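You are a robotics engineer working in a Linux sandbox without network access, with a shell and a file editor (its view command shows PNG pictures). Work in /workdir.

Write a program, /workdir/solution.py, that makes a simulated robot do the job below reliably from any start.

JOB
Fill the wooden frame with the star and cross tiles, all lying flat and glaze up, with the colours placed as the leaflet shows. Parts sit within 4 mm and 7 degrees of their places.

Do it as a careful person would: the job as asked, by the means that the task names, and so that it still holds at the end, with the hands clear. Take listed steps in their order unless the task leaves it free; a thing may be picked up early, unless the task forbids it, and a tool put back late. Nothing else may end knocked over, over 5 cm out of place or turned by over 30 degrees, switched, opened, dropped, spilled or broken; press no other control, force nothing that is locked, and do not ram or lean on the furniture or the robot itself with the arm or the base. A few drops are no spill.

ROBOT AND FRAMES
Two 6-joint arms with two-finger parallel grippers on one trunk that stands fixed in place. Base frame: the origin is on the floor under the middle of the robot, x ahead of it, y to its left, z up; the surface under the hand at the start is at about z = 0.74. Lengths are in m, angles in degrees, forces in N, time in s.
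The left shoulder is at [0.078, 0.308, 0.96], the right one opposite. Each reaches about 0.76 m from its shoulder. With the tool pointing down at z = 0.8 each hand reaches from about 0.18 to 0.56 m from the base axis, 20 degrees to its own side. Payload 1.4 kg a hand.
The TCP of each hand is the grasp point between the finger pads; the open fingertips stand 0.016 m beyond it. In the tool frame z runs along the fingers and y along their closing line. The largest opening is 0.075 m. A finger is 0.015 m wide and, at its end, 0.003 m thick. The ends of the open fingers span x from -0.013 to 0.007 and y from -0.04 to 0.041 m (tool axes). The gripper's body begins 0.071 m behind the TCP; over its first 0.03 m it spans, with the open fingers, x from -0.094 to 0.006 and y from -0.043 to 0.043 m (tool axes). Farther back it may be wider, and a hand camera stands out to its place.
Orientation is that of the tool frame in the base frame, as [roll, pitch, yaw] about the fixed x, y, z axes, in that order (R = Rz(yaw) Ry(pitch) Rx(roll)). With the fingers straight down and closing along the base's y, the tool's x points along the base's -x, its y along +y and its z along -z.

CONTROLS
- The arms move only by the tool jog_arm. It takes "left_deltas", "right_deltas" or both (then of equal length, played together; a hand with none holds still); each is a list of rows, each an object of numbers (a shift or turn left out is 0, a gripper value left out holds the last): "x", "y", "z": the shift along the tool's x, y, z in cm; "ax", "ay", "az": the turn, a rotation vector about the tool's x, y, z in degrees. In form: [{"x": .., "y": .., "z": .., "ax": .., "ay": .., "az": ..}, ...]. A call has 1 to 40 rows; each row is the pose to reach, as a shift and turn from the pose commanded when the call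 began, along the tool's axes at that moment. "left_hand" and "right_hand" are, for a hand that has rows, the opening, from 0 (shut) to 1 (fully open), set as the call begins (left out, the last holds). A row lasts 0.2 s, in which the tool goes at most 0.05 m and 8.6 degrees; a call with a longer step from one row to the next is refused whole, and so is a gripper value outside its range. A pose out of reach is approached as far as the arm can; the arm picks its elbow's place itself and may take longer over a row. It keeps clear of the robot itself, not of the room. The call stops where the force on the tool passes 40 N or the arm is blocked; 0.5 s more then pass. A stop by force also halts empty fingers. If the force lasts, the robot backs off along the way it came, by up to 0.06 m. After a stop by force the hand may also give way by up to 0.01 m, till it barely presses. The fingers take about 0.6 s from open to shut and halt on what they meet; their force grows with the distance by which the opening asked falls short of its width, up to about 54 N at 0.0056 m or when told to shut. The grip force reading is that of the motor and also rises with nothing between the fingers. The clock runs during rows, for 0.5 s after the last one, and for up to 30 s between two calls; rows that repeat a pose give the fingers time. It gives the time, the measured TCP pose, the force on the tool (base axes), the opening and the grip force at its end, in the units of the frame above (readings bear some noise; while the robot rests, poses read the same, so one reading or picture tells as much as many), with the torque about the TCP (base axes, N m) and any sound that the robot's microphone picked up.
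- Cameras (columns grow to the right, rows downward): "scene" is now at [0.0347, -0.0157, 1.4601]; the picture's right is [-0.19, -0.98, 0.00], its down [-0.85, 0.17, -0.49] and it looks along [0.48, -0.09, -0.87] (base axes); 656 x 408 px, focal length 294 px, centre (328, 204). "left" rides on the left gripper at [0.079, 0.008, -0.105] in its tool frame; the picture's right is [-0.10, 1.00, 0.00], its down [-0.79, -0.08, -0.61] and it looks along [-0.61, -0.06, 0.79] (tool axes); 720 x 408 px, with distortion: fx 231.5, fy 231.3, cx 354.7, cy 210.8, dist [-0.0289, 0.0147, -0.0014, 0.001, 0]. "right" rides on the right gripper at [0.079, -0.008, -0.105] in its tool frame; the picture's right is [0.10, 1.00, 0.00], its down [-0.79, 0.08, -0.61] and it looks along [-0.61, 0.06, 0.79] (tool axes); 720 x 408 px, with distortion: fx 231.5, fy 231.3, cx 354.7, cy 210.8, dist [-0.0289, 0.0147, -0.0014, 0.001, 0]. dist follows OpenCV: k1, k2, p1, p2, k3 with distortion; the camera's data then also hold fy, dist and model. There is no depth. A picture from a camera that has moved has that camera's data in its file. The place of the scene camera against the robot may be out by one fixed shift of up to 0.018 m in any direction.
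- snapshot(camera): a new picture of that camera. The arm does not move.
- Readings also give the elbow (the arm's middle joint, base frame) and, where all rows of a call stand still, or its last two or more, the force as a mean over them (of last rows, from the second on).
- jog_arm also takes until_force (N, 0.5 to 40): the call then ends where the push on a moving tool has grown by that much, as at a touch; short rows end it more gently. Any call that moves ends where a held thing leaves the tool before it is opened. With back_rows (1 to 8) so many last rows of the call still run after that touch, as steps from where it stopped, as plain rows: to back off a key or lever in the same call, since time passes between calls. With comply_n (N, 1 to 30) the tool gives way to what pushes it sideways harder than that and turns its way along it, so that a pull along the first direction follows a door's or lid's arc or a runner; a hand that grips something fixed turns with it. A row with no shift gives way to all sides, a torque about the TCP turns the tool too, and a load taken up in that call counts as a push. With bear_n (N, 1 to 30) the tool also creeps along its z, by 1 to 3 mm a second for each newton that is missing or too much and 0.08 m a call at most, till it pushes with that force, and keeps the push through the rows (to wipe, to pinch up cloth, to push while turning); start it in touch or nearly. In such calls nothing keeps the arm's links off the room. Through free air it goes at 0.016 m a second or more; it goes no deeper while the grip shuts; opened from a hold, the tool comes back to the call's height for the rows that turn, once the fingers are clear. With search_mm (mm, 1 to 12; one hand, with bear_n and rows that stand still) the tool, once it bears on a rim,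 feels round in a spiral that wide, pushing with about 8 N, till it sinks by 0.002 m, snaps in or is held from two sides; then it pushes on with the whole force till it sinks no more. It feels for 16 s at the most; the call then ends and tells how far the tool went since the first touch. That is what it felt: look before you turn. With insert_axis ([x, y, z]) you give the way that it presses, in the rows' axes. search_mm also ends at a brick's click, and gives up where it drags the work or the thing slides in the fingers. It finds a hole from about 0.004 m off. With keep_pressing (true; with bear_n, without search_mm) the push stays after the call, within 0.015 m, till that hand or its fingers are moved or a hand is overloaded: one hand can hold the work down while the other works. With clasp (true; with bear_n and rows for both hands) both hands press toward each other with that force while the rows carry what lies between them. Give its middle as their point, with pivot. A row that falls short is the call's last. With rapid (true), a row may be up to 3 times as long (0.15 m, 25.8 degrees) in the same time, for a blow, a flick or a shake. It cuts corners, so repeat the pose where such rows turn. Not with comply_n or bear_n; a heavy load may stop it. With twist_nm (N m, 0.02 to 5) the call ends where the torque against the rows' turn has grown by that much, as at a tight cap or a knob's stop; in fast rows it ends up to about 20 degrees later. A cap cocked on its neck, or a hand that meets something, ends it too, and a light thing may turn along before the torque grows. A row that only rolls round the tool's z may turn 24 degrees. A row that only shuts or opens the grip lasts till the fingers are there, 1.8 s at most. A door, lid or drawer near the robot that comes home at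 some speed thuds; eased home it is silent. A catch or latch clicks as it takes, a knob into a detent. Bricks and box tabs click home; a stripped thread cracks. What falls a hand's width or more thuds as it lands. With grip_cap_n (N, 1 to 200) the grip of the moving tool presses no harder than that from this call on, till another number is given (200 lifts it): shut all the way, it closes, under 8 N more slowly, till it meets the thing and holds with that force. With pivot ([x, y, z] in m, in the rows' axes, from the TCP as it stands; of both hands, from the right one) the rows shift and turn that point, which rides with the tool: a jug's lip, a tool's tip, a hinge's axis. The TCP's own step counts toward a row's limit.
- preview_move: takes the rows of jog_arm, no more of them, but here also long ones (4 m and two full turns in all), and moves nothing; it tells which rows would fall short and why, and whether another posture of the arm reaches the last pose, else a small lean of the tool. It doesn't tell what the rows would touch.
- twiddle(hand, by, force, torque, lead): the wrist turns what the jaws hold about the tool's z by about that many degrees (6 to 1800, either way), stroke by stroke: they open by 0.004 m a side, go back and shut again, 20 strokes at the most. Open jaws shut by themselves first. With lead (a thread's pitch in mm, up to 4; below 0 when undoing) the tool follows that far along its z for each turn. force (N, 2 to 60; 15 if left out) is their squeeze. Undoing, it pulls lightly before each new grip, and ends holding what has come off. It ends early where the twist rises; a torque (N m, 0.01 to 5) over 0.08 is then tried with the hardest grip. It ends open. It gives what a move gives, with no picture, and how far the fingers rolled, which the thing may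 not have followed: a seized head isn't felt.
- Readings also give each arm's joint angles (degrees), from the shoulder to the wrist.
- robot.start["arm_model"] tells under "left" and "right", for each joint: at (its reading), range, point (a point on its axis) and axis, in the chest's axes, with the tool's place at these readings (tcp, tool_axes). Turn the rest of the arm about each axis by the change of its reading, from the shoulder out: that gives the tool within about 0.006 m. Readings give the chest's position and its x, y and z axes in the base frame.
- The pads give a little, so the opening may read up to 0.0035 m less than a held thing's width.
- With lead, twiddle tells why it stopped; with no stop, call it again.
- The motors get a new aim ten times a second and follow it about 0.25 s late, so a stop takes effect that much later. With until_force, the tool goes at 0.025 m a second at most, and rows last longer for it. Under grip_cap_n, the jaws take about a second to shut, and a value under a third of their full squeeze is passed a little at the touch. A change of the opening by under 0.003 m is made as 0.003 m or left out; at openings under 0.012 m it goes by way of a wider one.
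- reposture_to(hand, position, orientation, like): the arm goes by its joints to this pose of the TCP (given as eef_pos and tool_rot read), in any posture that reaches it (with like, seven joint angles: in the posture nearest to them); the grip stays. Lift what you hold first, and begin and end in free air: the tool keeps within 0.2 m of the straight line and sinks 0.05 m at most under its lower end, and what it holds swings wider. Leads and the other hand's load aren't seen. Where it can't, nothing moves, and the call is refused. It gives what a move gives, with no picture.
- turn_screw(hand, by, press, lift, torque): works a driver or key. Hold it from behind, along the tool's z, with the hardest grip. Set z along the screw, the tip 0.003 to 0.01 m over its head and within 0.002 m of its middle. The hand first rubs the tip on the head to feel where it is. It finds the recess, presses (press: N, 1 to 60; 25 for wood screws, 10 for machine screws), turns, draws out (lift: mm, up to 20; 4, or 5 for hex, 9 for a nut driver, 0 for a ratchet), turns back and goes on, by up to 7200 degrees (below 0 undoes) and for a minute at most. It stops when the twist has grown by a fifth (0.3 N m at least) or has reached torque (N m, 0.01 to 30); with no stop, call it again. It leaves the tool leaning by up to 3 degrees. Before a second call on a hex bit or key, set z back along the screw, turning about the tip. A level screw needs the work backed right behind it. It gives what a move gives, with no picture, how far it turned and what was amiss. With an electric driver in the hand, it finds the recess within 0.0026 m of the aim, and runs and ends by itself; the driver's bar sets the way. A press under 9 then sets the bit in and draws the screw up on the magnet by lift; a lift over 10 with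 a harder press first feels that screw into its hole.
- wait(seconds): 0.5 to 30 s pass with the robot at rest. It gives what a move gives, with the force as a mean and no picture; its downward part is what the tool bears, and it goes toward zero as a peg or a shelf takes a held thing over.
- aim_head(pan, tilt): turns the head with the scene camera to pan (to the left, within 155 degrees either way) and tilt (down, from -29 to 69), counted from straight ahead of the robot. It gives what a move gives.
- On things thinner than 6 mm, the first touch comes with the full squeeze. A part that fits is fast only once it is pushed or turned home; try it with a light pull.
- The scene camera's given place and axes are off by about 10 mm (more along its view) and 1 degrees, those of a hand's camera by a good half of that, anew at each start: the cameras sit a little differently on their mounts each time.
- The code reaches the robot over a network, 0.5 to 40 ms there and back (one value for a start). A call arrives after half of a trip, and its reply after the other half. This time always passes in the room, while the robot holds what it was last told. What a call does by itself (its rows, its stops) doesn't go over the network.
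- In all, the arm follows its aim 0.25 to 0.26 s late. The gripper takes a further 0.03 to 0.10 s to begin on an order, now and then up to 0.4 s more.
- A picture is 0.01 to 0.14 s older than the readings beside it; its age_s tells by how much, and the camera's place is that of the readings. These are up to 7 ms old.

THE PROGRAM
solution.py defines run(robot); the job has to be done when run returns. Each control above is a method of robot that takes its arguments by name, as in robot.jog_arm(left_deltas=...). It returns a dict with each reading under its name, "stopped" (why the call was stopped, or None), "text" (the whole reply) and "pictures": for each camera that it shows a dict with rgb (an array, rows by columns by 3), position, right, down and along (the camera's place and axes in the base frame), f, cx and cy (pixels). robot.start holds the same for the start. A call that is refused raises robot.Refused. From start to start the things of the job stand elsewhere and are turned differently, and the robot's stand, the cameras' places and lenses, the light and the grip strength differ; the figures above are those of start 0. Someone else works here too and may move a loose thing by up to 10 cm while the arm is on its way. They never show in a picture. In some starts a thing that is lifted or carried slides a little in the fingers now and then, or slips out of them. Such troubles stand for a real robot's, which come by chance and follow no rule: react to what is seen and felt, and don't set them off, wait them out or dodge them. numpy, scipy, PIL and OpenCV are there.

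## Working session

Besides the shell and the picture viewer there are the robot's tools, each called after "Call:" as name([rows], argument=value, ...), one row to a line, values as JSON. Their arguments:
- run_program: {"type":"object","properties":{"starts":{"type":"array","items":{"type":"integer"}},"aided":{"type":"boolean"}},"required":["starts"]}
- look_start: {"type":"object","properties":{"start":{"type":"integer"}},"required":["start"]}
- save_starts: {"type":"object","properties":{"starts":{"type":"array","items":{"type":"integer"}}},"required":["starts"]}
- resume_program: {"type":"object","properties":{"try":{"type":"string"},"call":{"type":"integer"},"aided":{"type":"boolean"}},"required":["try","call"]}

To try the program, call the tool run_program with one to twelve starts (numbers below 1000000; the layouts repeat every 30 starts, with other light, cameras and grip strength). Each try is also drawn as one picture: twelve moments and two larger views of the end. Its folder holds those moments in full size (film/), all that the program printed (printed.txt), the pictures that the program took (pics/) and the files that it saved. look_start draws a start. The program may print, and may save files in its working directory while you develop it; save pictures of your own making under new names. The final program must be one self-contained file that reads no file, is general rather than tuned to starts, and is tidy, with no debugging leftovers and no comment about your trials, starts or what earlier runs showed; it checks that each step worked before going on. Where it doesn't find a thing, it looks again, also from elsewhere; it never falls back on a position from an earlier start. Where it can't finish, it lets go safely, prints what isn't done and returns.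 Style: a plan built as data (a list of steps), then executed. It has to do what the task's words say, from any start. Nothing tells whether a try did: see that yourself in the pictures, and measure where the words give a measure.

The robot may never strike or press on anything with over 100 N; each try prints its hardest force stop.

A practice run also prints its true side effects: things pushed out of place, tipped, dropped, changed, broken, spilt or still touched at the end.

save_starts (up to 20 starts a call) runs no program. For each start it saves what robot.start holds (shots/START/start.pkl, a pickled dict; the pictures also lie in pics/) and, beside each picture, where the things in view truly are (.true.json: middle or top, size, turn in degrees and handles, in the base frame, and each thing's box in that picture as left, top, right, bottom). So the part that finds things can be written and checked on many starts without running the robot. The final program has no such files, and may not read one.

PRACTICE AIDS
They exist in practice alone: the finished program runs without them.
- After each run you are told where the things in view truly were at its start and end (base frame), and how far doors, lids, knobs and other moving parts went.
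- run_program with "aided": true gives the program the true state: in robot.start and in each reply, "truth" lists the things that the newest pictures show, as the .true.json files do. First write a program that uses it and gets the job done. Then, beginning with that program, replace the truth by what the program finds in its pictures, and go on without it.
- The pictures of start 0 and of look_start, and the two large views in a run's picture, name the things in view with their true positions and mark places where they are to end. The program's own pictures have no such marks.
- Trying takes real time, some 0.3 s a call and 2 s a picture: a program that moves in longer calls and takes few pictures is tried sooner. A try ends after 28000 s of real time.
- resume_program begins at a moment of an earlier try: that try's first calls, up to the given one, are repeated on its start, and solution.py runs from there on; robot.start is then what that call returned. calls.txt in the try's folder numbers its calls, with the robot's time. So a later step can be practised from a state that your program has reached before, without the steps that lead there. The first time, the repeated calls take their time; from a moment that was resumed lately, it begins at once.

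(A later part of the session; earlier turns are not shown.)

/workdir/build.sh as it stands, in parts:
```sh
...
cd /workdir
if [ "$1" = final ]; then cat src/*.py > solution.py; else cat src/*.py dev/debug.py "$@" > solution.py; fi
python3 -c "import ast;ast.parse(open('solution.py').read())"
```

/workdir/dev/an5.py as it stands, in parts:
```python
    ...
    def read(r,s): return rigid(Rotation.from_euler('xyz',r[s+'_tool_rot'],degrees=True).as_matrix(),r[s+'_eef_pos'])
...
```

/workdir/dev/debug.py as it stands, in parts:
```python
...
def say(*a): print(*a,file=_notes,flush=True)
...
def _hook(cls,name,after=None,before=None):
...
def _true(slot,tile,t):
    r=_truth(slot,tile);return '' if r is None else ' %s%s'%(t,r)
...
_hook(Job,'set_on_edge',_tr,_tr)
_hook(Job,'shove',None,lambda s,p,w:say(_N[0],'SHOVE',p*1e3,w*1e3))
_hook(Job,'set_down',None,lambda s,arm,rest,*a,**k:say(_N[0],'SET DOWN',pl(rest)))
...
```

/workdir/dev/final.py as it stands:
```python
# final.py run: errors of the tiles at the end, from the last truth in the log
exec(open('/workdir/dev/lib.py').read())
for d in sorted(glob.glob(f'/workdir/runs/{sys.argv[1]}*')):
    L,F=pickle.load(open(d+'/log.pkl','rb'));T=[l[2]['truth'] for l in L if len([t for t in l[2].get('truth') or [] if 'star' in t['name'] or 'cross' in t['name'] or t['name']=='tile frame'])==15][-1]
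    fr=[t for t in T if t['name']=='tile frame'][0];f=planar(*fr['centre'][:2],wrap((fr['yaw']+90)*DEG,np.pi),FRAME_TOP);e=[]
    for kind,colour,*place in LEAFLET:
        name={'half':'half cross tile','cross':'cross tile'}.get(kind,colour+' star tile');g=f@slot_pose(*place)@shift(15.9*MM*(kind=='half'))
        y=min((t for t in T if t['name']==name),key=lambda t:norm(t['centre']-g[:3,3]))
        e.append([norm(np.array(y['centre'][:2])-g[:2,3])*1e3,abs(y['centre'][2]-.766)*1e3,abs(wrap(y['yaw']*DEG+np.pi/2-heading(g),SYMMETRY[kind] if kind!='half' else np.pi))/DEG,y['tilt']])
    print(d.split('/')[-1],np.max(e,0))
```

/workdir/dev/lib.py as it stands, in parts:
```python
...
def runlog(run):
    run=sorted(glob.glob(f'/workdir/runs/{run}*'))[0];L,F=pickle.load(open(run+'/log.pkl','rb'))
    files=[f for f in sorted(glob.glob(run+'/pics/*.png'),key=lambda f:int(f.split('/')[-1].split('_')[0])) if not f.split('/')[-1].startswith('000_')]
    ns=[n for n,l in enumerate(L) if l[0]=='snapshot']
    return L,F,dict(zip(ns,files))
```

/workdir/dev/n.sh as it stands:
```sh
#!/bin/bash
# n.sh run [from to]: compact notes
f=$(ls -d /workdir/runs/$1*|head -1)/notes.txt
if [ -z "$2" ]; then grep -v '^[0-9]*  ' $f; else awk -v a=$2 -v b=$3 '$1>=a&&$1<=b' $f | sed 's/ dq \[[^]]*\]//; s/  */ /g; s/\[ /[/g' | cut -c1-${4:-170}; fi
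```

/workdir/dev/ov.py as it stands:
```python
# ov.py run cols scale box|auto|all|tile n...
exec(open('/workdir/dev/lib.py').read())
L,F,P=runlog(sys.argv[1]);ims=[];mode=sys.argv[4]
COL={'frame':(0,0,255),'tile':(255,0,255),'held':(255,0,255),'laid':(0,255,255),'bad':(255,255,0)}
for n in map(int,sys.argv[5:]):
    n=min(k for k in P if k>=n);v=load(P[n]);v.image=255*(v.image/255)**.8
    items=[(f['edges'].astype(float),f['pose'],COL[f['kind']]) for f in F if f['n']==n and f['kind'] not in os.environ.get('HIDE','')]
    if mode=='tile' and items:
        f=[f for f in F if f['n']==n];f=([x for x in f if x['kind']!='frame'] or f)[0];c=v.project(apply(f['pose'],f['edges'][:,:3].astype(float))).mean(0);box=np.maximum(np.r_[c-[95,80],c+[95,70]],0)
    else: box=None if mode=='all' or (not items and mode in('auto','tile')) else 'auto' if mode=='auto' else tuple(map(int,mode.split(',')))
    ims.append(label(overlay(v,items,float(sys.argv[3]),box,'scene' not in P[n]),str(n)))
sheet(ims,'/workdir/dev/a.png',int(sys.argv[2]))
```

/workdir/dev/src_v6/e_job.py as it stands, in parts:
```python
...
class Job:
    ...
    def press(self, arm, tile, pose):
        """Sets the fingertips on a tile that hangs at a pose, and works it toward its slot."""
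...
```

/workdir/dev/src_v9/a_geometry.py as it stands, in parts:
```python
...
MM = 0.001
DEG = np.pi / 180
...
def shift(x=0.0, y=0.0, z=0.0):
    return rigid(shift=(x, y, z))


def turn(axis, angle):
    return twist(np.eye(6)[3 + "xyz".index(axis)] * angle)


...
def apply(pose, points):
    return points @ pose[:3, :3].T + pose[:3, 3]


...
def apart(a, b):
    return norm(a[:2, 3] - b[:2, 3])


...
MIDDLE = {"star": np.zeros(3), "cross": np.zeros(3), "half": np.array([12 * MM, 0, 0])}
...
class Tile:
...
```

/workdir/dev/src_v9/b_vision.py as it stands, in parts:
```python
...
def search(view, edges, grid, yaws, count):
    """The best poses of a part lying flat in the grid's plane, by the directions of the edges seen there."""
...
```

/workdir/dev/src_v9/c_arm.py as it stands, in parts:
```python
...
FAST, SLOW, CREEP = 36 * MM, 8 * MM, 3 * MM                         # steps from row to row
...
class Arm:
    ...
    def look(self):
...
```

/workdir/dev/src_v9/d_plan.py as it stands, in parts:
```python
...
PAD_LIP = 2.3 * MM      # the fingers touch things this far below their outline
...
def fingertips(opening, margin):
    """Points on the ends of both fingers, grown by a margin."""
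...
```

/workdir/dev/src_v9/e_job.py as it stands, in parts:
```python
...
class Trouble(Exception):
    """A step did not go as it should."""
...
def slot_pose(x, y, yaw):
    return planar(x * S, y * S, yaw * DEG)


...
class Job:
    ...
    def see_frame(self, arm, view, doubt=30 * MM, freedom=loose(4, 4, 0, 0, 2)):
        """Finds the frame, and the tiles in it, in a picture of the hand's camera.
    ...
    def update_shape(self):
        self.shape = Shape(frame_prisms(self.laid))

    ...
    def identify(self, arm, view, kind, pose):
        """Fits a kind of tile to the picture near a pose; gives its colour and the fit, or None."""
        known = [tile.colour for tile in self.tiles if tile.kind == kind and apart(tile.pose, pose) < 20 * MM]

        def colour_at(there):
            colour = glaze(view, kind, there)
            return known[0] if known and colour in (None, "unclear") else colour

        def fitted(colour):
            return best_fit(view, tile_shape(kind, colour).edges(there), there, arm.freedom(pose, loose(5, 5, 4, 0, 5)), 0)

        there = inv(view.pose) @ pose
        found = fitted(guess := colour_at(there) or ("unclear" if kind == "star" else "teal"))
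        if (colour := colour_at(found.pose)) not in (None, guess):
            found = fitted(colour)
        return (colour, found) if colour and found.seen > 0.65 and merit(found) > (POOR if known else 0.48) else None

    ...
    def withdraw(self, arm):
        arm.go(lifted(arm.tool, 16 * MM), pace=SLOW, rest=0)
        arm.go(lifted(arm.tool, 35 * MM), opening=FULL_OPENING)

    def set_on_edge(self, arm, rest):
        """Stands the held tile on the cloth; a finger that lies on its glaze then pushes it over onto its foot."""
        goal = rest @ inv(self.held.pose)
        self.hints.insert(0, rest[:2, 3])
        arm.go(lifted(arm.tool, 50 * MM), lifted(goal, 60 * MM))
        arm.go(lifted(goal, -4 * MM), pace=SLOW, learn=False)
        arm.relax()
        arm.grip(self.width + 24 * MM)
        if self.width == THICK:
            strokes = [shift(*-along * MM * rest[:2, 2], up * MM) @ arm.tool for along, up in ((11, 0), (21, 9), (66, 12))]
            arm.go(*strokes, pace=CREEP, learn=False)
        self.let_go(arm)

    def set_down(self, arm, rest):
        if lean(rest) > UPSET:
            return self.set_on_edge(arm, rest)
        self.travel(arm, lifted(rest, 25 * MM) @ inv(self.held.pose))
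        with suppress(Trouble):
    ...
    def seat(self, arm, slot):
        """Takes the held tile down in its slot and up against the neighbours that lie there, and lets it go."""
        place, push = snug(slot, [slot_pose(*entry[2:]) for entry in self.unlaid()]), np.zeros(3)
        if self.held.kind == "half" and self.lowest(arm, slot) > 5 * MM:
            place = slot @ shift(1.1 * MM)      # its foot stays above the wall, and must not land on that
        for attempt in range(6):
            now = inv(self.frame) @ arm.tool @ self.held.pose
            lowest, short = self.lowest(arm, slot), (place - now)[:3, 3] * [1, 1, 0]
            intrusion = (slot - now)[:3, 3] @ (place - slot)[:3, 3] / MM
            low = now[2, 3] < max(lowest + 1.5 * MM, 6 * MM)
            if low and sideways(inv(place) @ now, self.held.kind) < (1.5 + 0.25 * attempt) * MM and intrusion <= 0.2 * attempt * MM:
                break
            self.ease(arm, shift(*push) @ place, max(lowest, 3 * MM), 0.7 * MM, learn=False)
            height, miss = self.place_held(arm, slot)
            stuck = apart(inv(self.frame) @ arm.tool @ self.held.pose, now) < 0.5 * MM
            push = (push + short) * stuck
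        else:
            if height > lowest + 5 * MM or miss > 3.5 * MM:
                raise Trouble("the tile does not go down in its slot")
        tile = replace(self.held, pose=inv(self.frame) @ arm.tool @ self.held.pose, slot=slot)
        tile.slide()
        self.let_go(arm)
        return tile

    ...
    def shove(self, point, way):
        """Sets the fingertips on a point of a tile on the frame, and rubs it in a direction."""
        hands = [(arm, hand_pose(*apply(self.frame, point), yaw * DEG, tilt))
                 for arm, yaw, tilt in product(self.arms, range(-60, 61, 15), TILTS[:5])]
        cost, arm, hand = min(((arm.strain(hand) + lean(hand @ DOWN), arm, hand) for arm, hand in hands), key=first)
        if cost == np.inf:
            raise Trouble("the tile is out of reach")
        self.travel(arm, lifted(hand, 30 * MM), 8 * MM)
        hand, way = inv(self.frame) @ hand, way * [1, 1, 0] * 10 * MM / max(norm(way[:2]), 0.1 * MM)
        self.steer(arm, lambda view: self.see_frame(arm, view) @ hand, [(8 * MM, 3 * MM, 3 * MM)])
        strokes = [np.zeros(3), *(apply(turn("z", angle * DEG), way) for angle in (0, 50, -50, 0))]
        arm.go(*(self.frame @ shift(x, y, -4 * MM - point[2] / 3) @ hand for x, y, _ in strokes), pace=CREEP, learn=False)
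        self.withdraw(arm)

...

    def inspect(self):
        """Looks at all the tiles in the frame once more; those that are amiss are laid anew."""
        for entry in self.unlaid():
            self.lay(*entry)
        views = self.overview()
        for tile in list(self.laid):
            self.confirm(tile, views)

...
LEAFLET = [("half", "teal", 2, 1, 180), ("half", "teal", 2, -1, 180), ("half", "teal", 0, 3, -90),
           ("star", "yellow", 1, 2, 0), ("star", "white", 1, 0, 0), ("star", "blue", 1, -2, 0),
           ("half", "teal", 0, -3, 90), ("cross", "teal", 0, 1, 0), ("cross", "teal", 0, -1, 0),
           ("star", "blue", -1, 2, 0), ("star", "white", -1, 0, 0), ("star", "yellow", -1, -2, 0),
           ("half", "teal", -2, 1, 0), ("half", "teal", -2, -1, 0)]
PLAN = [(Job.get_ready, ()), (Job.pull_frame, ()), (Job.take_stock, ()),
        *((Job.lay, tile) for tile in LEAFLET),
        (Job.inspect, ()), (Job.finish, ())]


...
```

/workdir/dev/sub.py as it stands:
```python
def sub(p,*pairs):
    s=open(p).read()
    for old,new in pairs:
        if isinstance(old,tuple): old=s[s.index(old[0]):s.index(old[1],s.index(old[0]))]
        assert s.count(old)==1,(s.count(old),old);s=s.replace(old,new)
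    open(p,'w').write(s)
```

View /workdir/dev/a.png

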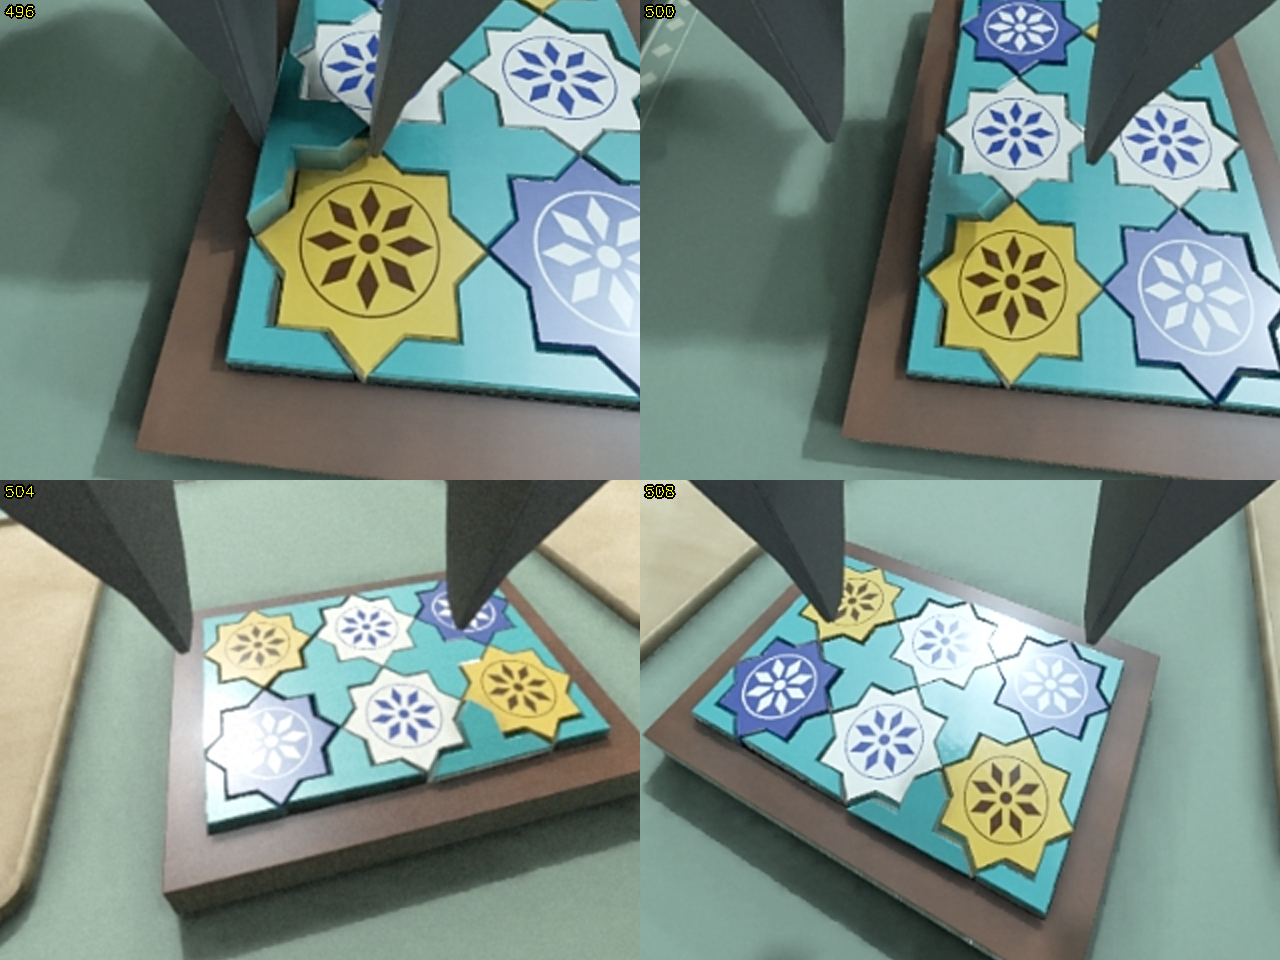

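```bash
cd /workdir && cat > dev/t53.py <<'E'
import re,glob,sys,numpy as np
from collections import defaultdict
rows=defaultdict(list)
for f in sorted(sum((glob.glob('/workdir/runs/%s_*/notes.txt'%r) for r in sys.argv[1:]),[])):
    st=None
    for l in open(f):
        if 'INSERT' in l: slot=tuple(map(float,re.search(r'\((\S+) (\S+)',l).groups()));st=dict(slot=slot)
        if st is None: continue
        if 'SEAT' in l: st['low']=float(re.search(r'lowest (\S+)',l).group(1))
        m=re.search(r'OFF \[([^]]*)\].* T\[([^]]*)\]',l)
        if m and ' frame ' in l: st['est']=np.array(re.findall(r'-?\d+\.\d',m.group(1)),float);st['T']=np.array(re.findall(r'-?\d+\.\d',m.group(2)),float)
        if 'check' in l.lower() and 'low' in st and 'T' in st:
            m=re.search(r'T\[([^]]*)\]',l)
            if m:
                T=np.array(re.findall(r'-?\d+\.\d',m.group(1)),float);rows[st['slot']].append((st['low'],st['est'][2],st['T'][2],T[2],T[3]))
                if T[2]>1 or T[3]>2: print(f.split('/')[-2],l.split()[0],st['slot'],rows[st['slot']][-1],'WRONG' in l)
            st=None
for k,v in rows.items():
    v=np.array(v);print(k,len(v),'lowest',np.percentile(v[:,0],[10,50,90]).round(1),'est',np.percentile(v[:,1],[10,50,90,100]).round(1),'true',np.percentile(v[:,2],[10,50,90,100]).round(1),'n>7',(v[:,2]>7).sum())
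E
python3 dev/t53.py 026 027 028 037; dev/n.sh 037_start107 | grep -n "TROUBLE\|!!!" | cut -c1-200 | head; dev/n.sh 037_start111 | grep -B4 -A4 '!!!' | cut -c1-200 | head -30
```

```text
027_start39 174 (64.0, 32.0) (1.3, np.float64(5.7), np.float64(8.5), np.float64(4.5), np.float64(22.0)) False
028_start68 359 (0.0, -96.0) (8.4, np.float64(8.9), np.float64(10.5), np.float64(2.5), np.float64(10.0)) True
028_start73 138 (64.0, 32.0) (1.3, np.float64(5.9), np.float64(8.5), np.float64(4.5), np.float64(20.0)) True
037_start102 500 (-64.0, -32.0) (8.3, np.float64(9.7), np.float64(11.5), np.float64(4.5), np.float64(19.0)) True
(64.0, 32.0) 43 lowest [1.3 1.3 1.3] est [ 1.2  3.1  5.3 10.2] true [ 2.7  5.5  7.5 11.5] n>7 7
(64.0, -32.0) 42 lowest [1.3 1.3 1.3] est [1.3 3.  5.  5.6] true [2.5 4.5 6.5 7.5] n>7 2
(0.0, 96.0) 42 lowest [1.3 1.3 1.3] est [1.1 2.6 5.1 6.3] true [2.5 5.5 7.5 8.5] n>7 8
(32.0, 64.0) 42 lowest [6.  8.  9.3] est [ 6.   7.6  9.6 10.1] true [ 5.5  7.5  9.5 10.5] n>7 23
(32.0, 0.0) 42 lowest [ 7.4  9.  10.2] est [ 6.9  8.1  9.9 10.9] true [ 6.5  7.5  9.5 10.5] n>7 29
(32.0, -64.0) 42 lowest [ 7.   9.  10.6] est [ 6.1  8.1  9.8 12.2] true [ 7.5  8.5 10.5 11.5] n>7 38
(0.0, -96.0) 42 lowest [7.7 9.  9.9] est [ 7.4  8.9 10.5 11.5] true [ 8.5 10.5 12.5 13.5] n>7 42
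(0.0, 32.0) 41 lowest [ 6.8  8.6 10.3] est [ 6.6  8.1 10.2 11.4] true [ 7.5  9.5 10.5 12.5] n>7 39
(0.0, -32.0) 41 lowest [ 1.3  8.7 10.1] est [ 2.7  8.3  9.8 11.5] true [ 2.5  9.5 11.5 12.5] n>7 32
(-32.0, 64.0) 41 lowest [5.7 7.6 9. ] est [ 6.4  7.7  9.8 12. ] true [ 6.5  7.5  9.5 11.5] n>7 30
(-32.0, 0.0) 41 lowest [ 7.3  8.5 10.1] est [ 6.6  7.9  9.5 10.4] true [ 6.5  7.5  9.5 10.5] n>7 31
(-32.0, -64.0) 41 lowest [6.9 8.5 9.8] est [ 6.7  7.9  9.7 10.8] true [ 6.5  7.5  9.5 10.5] n>7 32
(-64.0, 32.0) 41 lowest [ 8.   9.3 11.9] est [ 7.8  9.8 11.6 12.5] true [ 9.5 11.5 12.5 13.5] n>7 41
(-64.0, -32.0) 39 lowest [ 8.   9.5 11.8] est [ 7.6  9.6 11.7 13.1] true [ 9.5 11.5 12.5 14.5] n>7 39
45:317 TROUBLE in approach things have changed about the tile sc 0.15
62:464 TROUBLE in approach things have changed about the tile sc 0.12
70:476 TROUBLE in approach things have changed about the tile sc 0.09
76:486 TROUBLE in approach things have changed about the tile sc 0.09
86:511 TROUBLE in see_frame the frame is not where it was sc 0.26
91:525 TROUBLE in approach things have changed about the tile sc 0.06
298 INSERT (0 -96 0.0 90.0) aside [-2.3  0.7] q [ 43  40  95  42  87 -40]
304 SEAT lowest 7.5 snug [-0.8 -0.8]
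310 ROUTE 1.3
312 GRAB right cross teal (545 -268 765.0 74.2) tilt 5 w 45 op 65 cost 0.9
323 !!! stopped in row 1 (right hand): the force on the tool passed its limit at 40 N (the readings are from after the stop); the commanded pose is now the measured one []
326 INSERT (0 32 0.0 180.0) aside [-0.3 -0.3] q [50 56 66 51 92  8]
334 SEAT lowest 4.1 snug [-1.1  0.0]
340 ROUTE 4.3
344 GRAB left cross teal (570 280 758.8 12.2) tilt 20 w 45 op 65 cost 0.6
```

```bash
cd /workdir && dev/n.sh 037_start107 455 560 230 | grep -v " move \| held " | head -70; echo; dev/n.sh 037_start111 310 326 200 | head -30
```

```text
458 spot 3 ht(471 -544 760.3 179.0) ht(476 -452 759.1 -165.3) su(472 223 756.6 22.9)
458 LOOK 561 128 missing {('star', 'yellow'): 1}
462 spot 3 sy(471 217 762.1 21.6) ht(471 -544 760.3 179.0) ht(476 -452 759.1 -165.3)
462 ROUTE 3.4
464 spot 2 ht(471 -544 760.3 179.0) ht(476 -452 759.1 -165.3)
464 TROUBLE in approach things have changed about the tile sc 0.12
468 LOOK 471 217 missing {('star', 'yellow'): 1}
470 spot 3 su(469 213 760.4 21.2) ht(471 -544 760.3 179.0) ht(476 -452 759.1 -165.3)
470 FALLEN None
470 LOOK 441 238 missing {('star', 'yellow'): 1}
472 spot 3 su(467 218 759.8 21.7) ht(471 -544 760.3 179.0) ht(476 -452 759.1 -165.3)
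472 FALLEN None
472 LOOK 471 158 missing {('star', 'yellow'): 1}
474 spot 3 sy(465 223 761.4 21.8) ht(471 -544 760.3 179.0) ht(476 -452 759.1 -165.3)
474 FALLEN None
474 ROUTE 4.0
476 spot 3 su(473 210 767.6 21.3) ht(471 -544 760.3 179.0) ht(476 -452 759.1 -165.3)
476 TROUBLE in approach things have changed about the tile sc 0.09
480 LOOK 465 223 missing {('star', 'yellow'): 1}
482 spot 3 su(472 213 759.1 21.1) ht(471 -544 760.3 179.0) ht(476 -452 759.1 -165.3)
482 FALLEN None
482 LOOK 441 238 missing {('star', 'yellow'): 1}
484 spot 3 sy(465 219 758.0 20.8) ht(471 -544 760.3 179.0) ht(476 -452 759.1 -165.3)
484 FALLEN None
484 ROUTE 3.5
486 spot 3 su(476 210 772.8 21.3) ht(471 -544 760.3 179.0) ht(476 -452 759.1 -165.3)
486 TROUBLE in approach things have changed about the tile sc 0.09
493 SURVEY (348 -64 775.0 -6.5)
493 WORK PLACE (340 -24 775.0 -8.0)
493 LOOK 465 219 missing {('star', 'yellow'): 1}
496 spot 3 su(471 214 762.9 20.9) ht(471 -544 760.3 179.0) ht(476 -452 759.1 -165.3)
496 FALLEN None
496 LOOK 441 238 missing {('star', 'yellow'): 1}
498 spot 3 sy(464 218 757.7 21.2) ht(471 -544 760.3 179.0) ht(476 -452 759.1 -165.3)
498 FALLEN None
498 ROUTE 4.1
500 spot 3 sy(479 219 765.4 22.1) ht(471 -544 760.3 179.0) ht(476 -452 759.1 -165.3)
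500 GRAB left star yellow (479 219 765.4 22.1) tilt 15 w 55 op 75 cost 0.5
502 tile (479 218 765.5 21.7) sc 0.69 seen 1.00 OFF [-2.8 3.2 8.0 0.6 1.0 0.4]
504 tile (477 218 765.7 21.7) sc 0.69 seen 1.00 OFF [-0.2 1.9 7.0 0.4 0.9 0.0]
506 tile (478 219 765.5 21.3) sc 0.68 seen 1.00 OFF [-0.6 -0.3 0.8 0.3 1.1 0.5]
509 INSERT (-32 -64 0.0 -90.0) aside [-1.3 0.2] q [-61 64 52 54 93 15]
511 TROUBLE in see_frame the frame is not where it was sc 0.26
513 SET DOWN (478 219 765.5 21.3)
522 SURVEY (348 -64 775.0 -6.5)
522 WORK PLACE (340 -24 775.0 -8.0)
522 ROUTE 3.9
525 spot 2 ht(471 -544 760.3 179.0) ht(476 -452 759.1 -165.3)
525 TROUBLE in approach things have changed about the tile sc 0.06
532 SURVEY (348 -64 775.0 -6.5)
532 WORK PLACE (340 -24 775.0 -8.0)
532 LOOK 478 219 missing {('star', 'yellow'): 1}
535 spot 3 sy(463 229 757.3 21.3) ht(471 -544 760.3 179.0) ht(476 -452 759.1 -165.3)
535 FALLEN None
535 ROUTE 4.5
537 spot 3 sy(481 226 763.2 22.9) ht(471 -544 760.3 179.0) ht(476 -452 759.1 -165.3)
537 GRAB left star yellow (481 226 763.2 22.9) tilt 15 w 55 op 75 cost 0.5
539 tile (481 226 763.3 22.0) sc 0.67 seen 1.00 OFF [-3.5 3.5 7.6 0.3 0.9 1.0]
541 tile (481 226 763.3 22.3) sc 0.69 seen 1.00 OFF [0.9 -0.3 8.8 -0.4 0.1 -0.1]
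543 tile (481 226 763.3 22.1) sc 0.69 seen 1.00 OFF [-0.4 0.2 -0.4 -0.1 0.6 0.3]
546 INSERT (-32 -64 0.0 -90.0) aside [-1.3 0.2] q [-62 64 52 54 93 15]
548 frame (348 -64 775.0 -7.3) b(-20 16) sc 0.67 seen 0.44 OFF [-2.1 -15.3 28.2 -1.5 1.6 -0.3] miss 16.0 T[-4.9 -16.1 29.5 1.0]
550 frame (348 -64 775.0 -6.7) b(-21 14) sc 0.68 seen 0.41 OFF [-0.8 -4.0 22.5 -0.3 0.6 -0.1] miss 4.3 T[-2.5 -4.7 23.5 0.0]
552 frame (348 -64 775.0 -6.6) b(-21 15) sc 0.69 seen 0.41 OFF [1.0 -1.2 21.3 0.3 0.1 -0.3] miss 1.6 T[-0.9 -1.4 22.5 1.0]
554 frame (348 -64 775.0 -6.5) b(-20 14) sc 0.69 seen 0.40 OFF [1.1 -0.1 11.2 0.1 0.0 -0.4] miss 1.2 T[-0.1 -0.3 11.5 1.0]
554 SEAT lowest 8.8 snug [0.8 0.8]
556 frame (348 -64 775.0 -6.4) b(-20 14) sc 0.70 seen 0.39 OFF [0.8 0.0 7.5 0.1 0.3 -0.5] miss 0.9 T[-1.1 -0.4 8.5 1.0]
560 frame (348 -64 775.0 -6.5) b(-21 15) sc 0.70 seen 0.54 
560 check star (-32 -64 0.0 -90.0) True 0.34 [-0.1 -0.1 -0.4] T[-1.1 -0.4 -0.5 0.0] 
560 ROUTE 0.8

310 frame (359 13 775.0 -8.1) b(-7 13) sc 0.71 seen 0.76 
310 check half (0 -96 0.0 90.0) True 0.12 0.21 [1.2 -1.6 -0.6] T[1.2 -0.5 -0.5 0.0] 
310 ROUTE 1.3
312 spot 7 ct(545 -268 765.0 74.2) ht(453 -305 767.2 -176.1) ht(433 -395 766.9 169.0) sw(475 414 759.1 5.1) su(465 325 755.1 18.5) sb(390 258 761.2 37.6) ct(578 279 760.6 12.7)
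312 GRAB right cross teal (545 -268 765.0 74.2) tilt 5 w 45 op 65 cost 0.9
313 move r 8 want [0.5 3.1 3.1 -5.5 -0.2 0.0] err [-0.0 -0.4 0.1 -0.1 -0.0 0.1] rtz [1.6 0.0 2.7] bias [0.0 0.1 -0.0 0.1 0.0 -0.0]
314 tile (546 -266 765.2 74.0) sc 0.72 seen 1.00 OFF [-5.1 -3.2 14.6 -0.6 -0.4 -0.2]
315 move r 3 want [0.7 0.5 0.0 0.1 0.2 0.5] err [-0.2 0.3 0.2 0.3 0.0 -0.2] rtz [-3.3 -2.3 -3.4] bias [0.1 0.0 -0.3 -0.1 -0.0 0.1]
316 tile (546 -267 765.2 74.2) sc 0.72 seen 1.00 OFF [-3.0 1.7 7.1 0.7 -0.2 -0.3]
317 move r 3 want [0.0 -0.4 0.0 -0.3 -0.8 -0.2] err [0.1 0.2 -0.4 0.2 0.3 0.0] rtz [0.9 -0.0 0.4] bias [0.1 -0.1 0.1 -0.2 -0.2 0.0]
318 tile (545 -266 765.6 73.9) sc 0.72 seen 1.00 OFF [-1.5 -1.0 8.9 0.4 -1.3 0.2]
319 move r 3 want [0.7 1.0 0.0 -0.6 1.4 0.8] err [-0.1 0.1 -0.1 -0.3 -0.2 -0.1] rtz [1.5 -0.5 -0.2] bias [0.2 -0.1 0.1 -0.1 -0.1 0.1]
320 tile (545 -265 765.2 73.8) sc 0.74 seen 1.00 OFF [-0.3 -2.4 0.9 0.3 -0.5 0.0]
321 move r 3 want [0.5 0.0 0.0 0.5 1.1 0.5] err [-0.2 0.1 -0.2 0.0 -0.2 -0.0] rtz [0.7 -0.7 0.2] bias [0.3 -0.1 0.4 -0.1 0.1 0.1]
322 tile (544 -265 765.2 73.8) sc 0.72 seen 1.00 OFF [-0.6 -1.0 0.5 0.6 0.2 -0.2]
323 !!! stopped in row 1 (right hand): the force on the tool passed its limit at 40 N (the readings are from after the stop); the commanded pose is now the measured one []
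325 held [-0.7 -0.7 -3.0 -1.7 -1.4 -0.2] sc 0.68 seen 0.71 op 37.2 
326 INSERT (0 32 0.0 180.0) aside [-0.3 -0.3] q [50 56 66 51 92 8]
```

```bash
cd /workdir && rm -f dev/a.png && HIDE="held" python3 dev/ov.py 037_start107 2 0.9 all 464 476 511 525 548 500
```

```text
(no output)
```

View /workdir/dev/a.png

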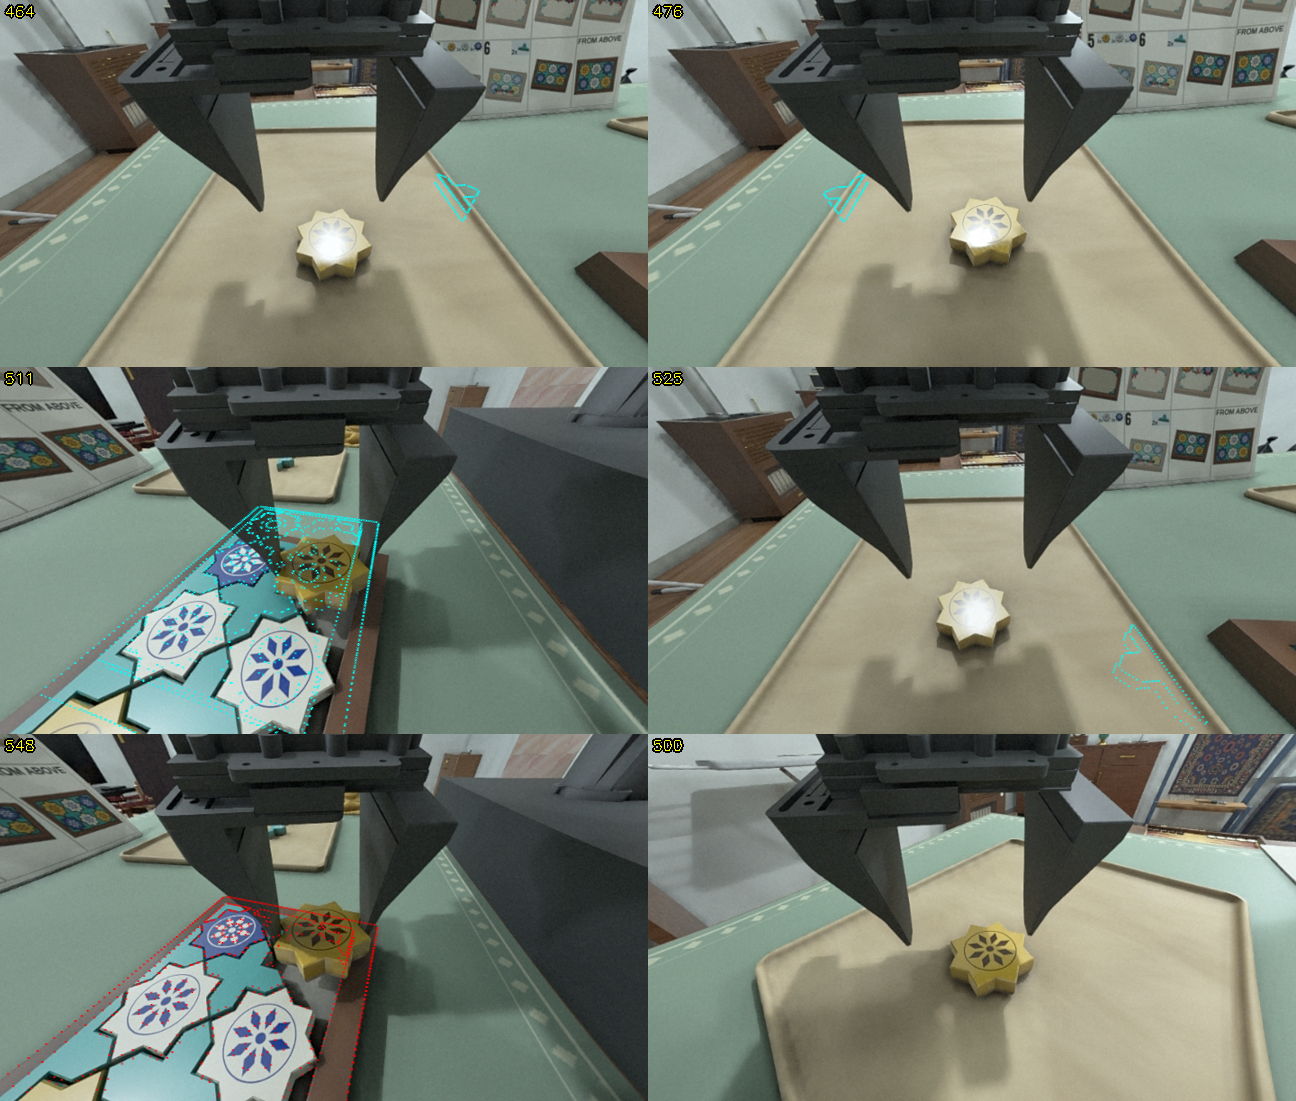

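```bash
cd /workdir && python3 - <<'E'
exec(open('dev/sub.py').read())
sub('src/e_job.py',
('''        """Sets the fingertips on a point of a tile on the frame, and rubs it in a direction."""''',
 '''        """Rubs a point of a tile on the frame in a direction; gives the height at which the fingertips then rest."""'''),
('''pace=CREEP, learn=False)
        self.withdraw(arm)

    def make_room''','''pace=CREEP, learn=False)
        hand = inv(self.see_frame(arm, arm.look())) @ arm.tool
        height = apply(hand, fingertips(8 * MM, 0))[:, 2].min() - PAD_LIP
        self.withdraw(arm)
        return height

    def make_room'''),
('''    def inspect(self):''','''    def press(self, kind, *place):
        """Presses a tile home and feels its height: a narrow one can be wedged aslant and yet look flat."""
        slot = slot_pose(*place)
        if self.shove(apply(slot, MIDDLE[kind]), slot[:3, 0]) > 3.5 * MM:
            raise Trouble("the tile stands above its neighbours")

    def inspect(self):'''),
('''        *((Job.lay, tile) for tile in LEAFLET),
''','''        *((Job.lay, tile) for tile in LEAFLET),
        *((Job.press, (kind, *place)) for kind, _, *place in LEAFLET if kind == "half"),
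'''),
('''tile.kind == kind and apart(tile.pose, pose) < 20 * MM]''','''tile.kind == kind and apart(tile.pose, pose) < 30 * MM]'''),
('''low = now[2, 3] < max(lowest + 1.5 * MM, 6 * MM)''','''low = now[2, 3] < max(lowest + 1.5 * MM, 4.5 * MM)'''),
('''max(lowest, 3 * MM), 0.7 * MM, learn=False)''','''max(lowest, 2 * MM), 0.7 * MM, learn=False)'''),
)
sub('dev/debug.py',
("_hook(Job,'shove',None,lambda s,p,w:say(_N[0],'SHOVE',p*1e3,w*1e3))",
 "def _shv(s,r,c,p,w):\n    f=[d[k] for _,_,d in _LOG[-6:] for k in [s.busy.side+'_ft_force'] if k in d];t=min(s.laid,key=lambda t:norm(t.middle-p),default=None)\n    say(_N[0],'SHOVED',s.busy.side,'height %.1f'%(r*1e3),'F',np.array(f[-5]),'->',np.array(f[-4]),_true(t.slot,t,'T') if t else '')\n_hook(Job,'shove',_shv,lambda s,p,w:say(_N[0],'SHOVE',p*1e3,w*1e3))"))
E
cat > dev/x9.py <<'E'

# ---- test of pressing on a full frame
def assume(s):
    s.laid=[Tile(k,c,slot_pose(*p),slot_pose(*p)) for k,c,*p in LEAFLET];s.update_shape()
def placed(s): s.placed=s.frame
PLAN[:]=[(assume,()),(Job.get_ready,()),(placed,())]+[p for p in PLAN if p[0].__name__ in('press','inspect','finish')]
E
./build.sh dev/x9.py; tail -3 runs/037_start102/calls.txt | cut -c1-200
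```

```text
507 768.9 s jog_arm
508 768.9 s snapshot
509 773.8 s jog_arm
```

Call:
resume_program(try="037_start102", call=509, aided=true)

```text
start 102: the program crashed; ended at 819 s after 30 calls; force stops 0; side effects: none; picture: runs/038_start102/film.png
truly, at the start (base frame, m): tile frame middle [0.511, -0.07, 0.757], turned -87.0 degrees; blue star tile middle [0.38, 0.202, 0.754], turned -97.0 degrees; yellow star tile middle [0.475, 0.279, 0.754], turned -71.0 degrees; cross tile middle [0.565, 0.22, 0.754], turned -77.0 degrees; yellow star tile middle [0.391, 0.29, 0.754], turned -58.0 degrees; white star tile middle [0.464, 0.191, 0.754], turned -45.0 degrees; white star tile middle [0.487, 0.367, 0.754], turned -84.0 degrees; blue star tile middle [0.403, 0.378, 0.754], turned -32.0 degrees; half cross tile middle [0.408, -0.268, 0.754], turned -85.0 degrees; cross tile middle [0.572, -0.312, 0.754], turned -100.0 degrees; half cross tile middle [0.408, -0.449, 0.754], turned -98.0 degrees; half cross tile middle [0.407, -0.354, 0.754], turned -20.0 degrees; half cross tile middle [0.459, -0.445, 0.754], turned 85.0 degrees; half cross tile middle [0.469, -0.361, 0.754], turned 100.0 degrees; half cross tile middle [0.474, -0.276, 0.754], turned 175.0 degrees; right tile tray middle [0.53, -0.358, 0.747], turned -90.0 degrees
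truly, at the end (base frame, m): tile frame middle [0.375, -0.026, 0.757], turned -98.0 degrees; blue star tile middle [0.352, 0.042, 0.766], turned -97.0 degrees; yellow star tile middle [0.335, -0.086, 0.766], turned -142.0 degrees; cross tile middle [0.379, 0.004, 0.766], turned -98.0 degrees; yellow star tile middle [0.416, 0.033, 0.766], turned -98.0 degrees; white star tile middle [0.406, -0.031, 0.766], turned -52.0 degrees; white star tile middle [0.343, -0.023, 0.766], turned -142.0 degrees; blue star tile middle [0.397, -0.094, 0.766], turned -97.0 degrees; half cross tile middle [0.323, -0.053, 0.77], turned -97.0 degrees; cross tile middle [0.37, -0.058, 0.766], turned -98.0 degrees; half cross tile middle [0.418, -0.064, 0.766], turned 82.0 degrees; half cross tile middle [0.427, -0.001, 0.766], turned 82.0 degrees; half cross tile middle [0.364, -0.106, 0.766], turned -8.0 degrees; half cross tile middle [0.332, 0.011, 0.766], turned -99.0 degrees; half cross tile middle [0.387, 0.053, 0.766], turned 172.0 degrees; left tile tray middle [0.523, 0.273, 0.747], turned -97.0 degrees
Traceback (most recent call last):
  File "solution.py", line 1903, in run
    try: _run(_Rec(robot))
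         ~~~~^^^^^^^^^^^^^
  File "solution.py", line 1766, in run
    if not job.persist(step, arguments):
           ~~~~~~~~~~~^^^^^^^^^^^^^^^^^
  File "solution.py", line 1743, in persist
    step(self, *arguments)
    ~~~~^^^^^^^^^^^^^^^^^^
  File "solution.py", line 1722, in press
    if self.shove(apply(slot, MIDDLE[kind]), slot[:3, 0]) > 3.5 * MM:
       ~~~~~~~~~~^^^^^^^^^^^^^^^^^^^^^^^^^^^^^^^^^^^^^^^^
  File "solution.py", line 1807, in g
    if after: after(s,r,c,*a,**k)
              ~~~~~^^^^^^^^^^^^^^
  File "solution.py", line 1891, in _shv
    say(_N[0],'SHOVED',s.busy.side,'height %.1f'%(r*1e3),'F',np.array(f[-5]),'->',np.array(f[-4]),_true(t.slot,t,'T') if t else '')
                                                                      ~^^^^
IndexError: list index out of range
```

```bash
cd /workdir && python3 - <<'E'
exec(open('dev/sub.py').read())
sub('dev/debug.py',("for _,_,d in _LOG[-6:] for k in [s.busy.side+'_ft_force'] if k in d]","for n,_,d in _LOG[-12:] for k in [s.busy.side+'_ft_force'] if k in d and n=='jog_arm']"),
("np.array(f[-5]),'->',np.array(f[-4])","np.array(f[-4]),'->',np.array(f[-3])"))
E
./build.sh dev/x9.py; grep -n "def press" -A6 src/e_job.py; dev/n.sh 038_start102 20 40 200 | tail -12
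```

```text
700:    def press(self, kind, *place):
701-        """Presses a tile home and feels its height: a narrow one can be wedged aslant and yet look flat."""
702-        slot = slot_pose(*place)
703-        if self.shove(apply(slot, MIDDLE[kind]), slot[:3, 0]) > 3.5 * MM:
704-            raise Trouble("the tile stands above its neighbours")
705-
706-    def inspect(self):
20 CALIBRATE right True [-4.2 2.4 3.6 -0.2 0.6 -0.2] sc 0.85
21 frame (373 -44 775.0 -9.7) b(-8 -24) sc 0.69 seen 0.83 
21 SHOVE [52.2 32.1 0.0] [-1000.0 0.0 0.0]
23 frame (373 -44 775.0 -9.4) b(2 -19) sc 0.64 seen 0.60 
24 move r 8 want [1.1 -1.0 6.5 -6.8 -0.2 1.4] err [0.1 0.7 -1.0 0.8 0.0 -0.1] rtz [0.0 0.6 -1.4] bias [-0.0 -0.3 0.5 -0.4 -0.0 0.0]
25 frame (373 -44 775.0 -9.5) b(2 -19) sc 0.70 seen 0.57 
27 move r 3 want [0.7 -1.2 4.5 -4.1 0.1 1.1] err [-0.3 -0.7 -0.1 -0.7 1.1 -0.3] rtz [5.9 -6.2 6.0] bias [-0.0 -0.3 0.5 -0.4 -0.0 0.0]
28 frame (373 -44 775.0 -9.5) b(1 -18) sc 0.70 seen 0.56 
```

Call:
resume_program(try="037_start102", call=509, aided=true)

```text
start 102: the program ran to its end; ended at 981 s after 102 calls; force stops 0; side effects: none; picture: runs/039_start102/film.png
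truly, at the start (base frame, m): tile frame middle [0.511, -0.07, 0.757], turned -87.0 degrees; blue star tile middle [0.38, 0.202, 0.754], turned -97.0 degrees; yellow star tile middle [0.475, 0.279, 0.754], turned -71.0 degrees; cross tile middle [0.565, 0.22, 0.754], turned -77.0 degrees; yellow star tile middle [0.391, 0.29, 0.754], turned -58.0 degrees; white star tile middle [0.464, 0.191, 0.754], turned -45.0 degrees; white star tile middle [0.487, 0.367, 0.754], turned -84.0 degrees; blue star tile middle [0.403, 0.378, 0.754], turned -32.0 degrees; half cross tile middle [0.408, -0.268, 0.754], turned -85.0 degrees; cross tile middle [0.572, -0.312, 0.754], turned -100.0 degrees; half cross tile middle [0.408, -0.449, 0.754], turned -98.0 degrees; half cross tile middle [0.407, -0.354, 0.754], turned -20.0 degrees; half cross tile middle [0.459, -0.445, 0.754], turned 85.0 degrees; half cross tile middle [0.469, -0.361, 0.754], turned 100.0 degrees; half cross tile middle [0.474, -0.276, 0.754], turned 175.0 degrees; right tile tray middle [0.53, -0.358, 0.747], turned -90.0 degrees
truly, at the end (base frame, m): tile frame middle [0.375, -0.026, 0.757], turned -98.0 degrees; blue star tile middle [0.352, 0.042, 0.766], turned -97.0 degrees; yellow star tile middle [0.335, -0.086, 0.766], turned -142.0 degrees; cross tile middle [0.379, 0.004, 0.766], turned -98.0 degrees; yellow star tile middle [0.416, 0.033, 0.766], turned -98.0 degrees; white star tile middle [0.406, -0.031, 0.766], turned -52.0 degrees; white star tile middle [0.343, -0.023, 0.766], turned -142.0 degrees; blue star tile middle [0.397, -0.094, 0.766], turned -97.0 degrees; half cross tile middle [0.324, -0.053, 0.766], turned -97.0 degrees; cross tile middle [0.37, -0.058, 0.766], turned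 -98.0 degrees; half cross tile middle [0.418, -0.064, 0.766], turned 82.0 degrees; half cross tile middle [0.427, -0.001, 0.766], turned 82.0 degrees; half cross tile middle [0.364, -0.106, 0.766], turned -8.0 degrees; half cross tile middle [0.332, 0.011, 0.766], turned -99.0 degrees; half cross tile middle [0.387, 0.053, 0.766], turned 172.0 degrees; yellow t-shirt middle [0.351, -0.659, 0.773], its own corners (two of the hem, then the upper outer ends) [[0.287, -0.654, 0.741], [0.325, -0.664, 0.741], [0.376, -0.752, 0.741], [0.301, -0.58, 0.741]], the middle of its top edge [0.448, -0.675, 0.741], 22% lying open
```

```bash
cd /workdir && dev/n.sh 039_start102 | grep "SHOVE\|TROUB\|!!!" | cut -c1-200; python3 dev/final.py 039_start102 | tail -1; dev/n.sh 039_start102 78 92 200
```

```text
21 SHOVE [52.2 32.1  0.0] [-1000.0     0.0     0.0]
34 SHOVED left height 0.9 F [ 1.6 -2.2  0.7] -> [-1.0  0.4  1.0]  T[ 0.3  0.1 -0.5  0.0]
34 SHOVE [ 52.2 -32.1   0.0] [-1000.0     0.0     0.0]
45 SHOVED right height -0.1 F [2.7 1.7 1.5] -> [3.4 1.3 1.3]  T[ 0.4 -0.5 -0.5  0.0]
45 SHOVE [ 0.0 84.3  0.0] [    0.0 -1000.0     0.0]
55 SHOVED left height -1.6 F [-0.9  0.2  0.8] -> [-2.3  0.9  3.1]  T[ 0.5  0.9 -0.5  0.0]
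55 SHOVE [  0.0 -84.3   0.0] [   0.0 1000.0    0.0]
68 SHOVED right height -0.9 F [ 2.9 -0.1  2.2] -> [ 0.9 -0.8  1.1]  T[-0.4 -0.2 -0.5  0.0]
68 SHOVE [-52.2  32.1   0.0] [1000.0    0.0    0.0]
81 SHOVED left height -0.2 F [ 0.6 -2.0  1.7] -> [-0.3 -1.8  0.8]  T[ 0.6 -1.4 -0.5  0.0]
81 SHOVE [-52.2 -32.1   0.0] [1000.0    0.0    0.0]
91 SHOVED right height -1.3 F [-1.7 -0.4  1.1] -> [-1.4 -1.5  4.8]  T[ 1.6 -1.7 -0.5  0.0]
039_start102 [2.33 0.   1.   0.  ]
78 move l 3 want [0.7 1.9 -1.0 -1.5 -0.4 0.8] err [-0.2 -0.4 -0.6 1.4 -0.5 0.0] rtz [-1.4 0.2 5.1] bias [-0.0 -0.2 0.0 -0.0 -0.1 0.1]
79 frame (373 -44 775.0 -8.3) b(4 -8) sc 0.62 seen 0.65 
81 SHOVED left height -0.2 F [0.6 -2.0 1.7] -> [-0.3 -1.8 0.8] T[0.6 -1.4 -0.5 0.0]
81 SHOVE [-52.2 -32.1 0.0] [1000.0 0.0 0.0]
85 frame (373 -44 775.0 -8.7) b(-4 -22) sc 0.67 seen 0.66 
86 move r 3 want [0.0 2.5 0.0 -2.3 0.0 0.7] err [-0.2 0.4 0.1 0.1 0.2 0.0] rtz [-1.8 -1.5 -2.3] bias [0.3 -0.2 0.0 -0.0 -0.1 -0.0]
87 frame (373 -44 775.0 -8.8) b(-3 -21) sc 0.66 seen 0.62 
88 move r 3 want [-1.0 1.8 -0.6 -2.1 0.1 -1.0] err [0.6 -0.7 0.3 2.0 -0.8 0.3] rtz [-8.3 6.8 5.0] bias [0.3 -0.2 0.0 -0.0 -0.1 -0.0]
89 frame (373 -44 775.0 -9.0) b(-3 -20) sc 0.67 seen 0.59 
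91 SHOVED right height -1.3 F [-1.7 -0.4 1.1] -> [-1.4 -1.5 4.8] T[1.6 -1.7 -0.5 0.0]
```

```bash
cd /workdir && python3 - <<'E'
exec(open('dev/sub.py').read())
sub('src/e_job.py',('''shift(x, y, -4 * MM - point[2] / 3) @ hand for x, y, _ in strokes), pace=CREEP, learn=False)''','''shift(x, y, -depth) @ hand for x, y, _ in strokes), pace=CREEP, learn=False)'''),
('''        strokes = [np.zeros(3), *(apply(turn("z", angle * DEG), way) for angle in (0, 50, -50, 0))]
''','''        strokes = [np.zeros(3), *(apply(turn("z", angle * DEG), way) for angle in (0, 50, -50, 0))]
        depth = (5 + self.setbacks / 2) * MM + point[2] / 3
'''))
E
cat > dev/t54.py <<'E'
exec(open('/workdir/dev/lib.py').read())
for run in sys.argv[1:]:
    L,F,P=runlog(run);seen={}
    for n,(name,kw,d) in enumerate(L):
        for t in d.get('truth') or []:
            if 'tile' in t['name'] and t.get('tilt',0)>60:
                seen.setdefault((t['name'],round(t['tilt'],-1)),[]).append((n,np.round(t['centre'],3).tolist()))
    print(run,len(L),{k:(v[0],v[-1][0]) for k,v in seen.items()})
E
python3 dev/t54.py 026_start16 026_start13 028_start82 025_start0 2>&1 | cut -c1-300
```

```text
026_start16 1276 {('cross tile', 180): ((372, [0.48, 0.164, 0.748]), 1275)}
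026_start13 2321 {('half cross tile', 90): ((326, [0.306, -0.128, 0.755]), 2320)}
028_start82 2136 {('half cross tile', 90): ((141, [0.376, -0.258, 0.761]), 2135)}
025_start0 361 {('half cross tile', 90): ((91, [0.409, -0.021, 0.769]), 360)}
```

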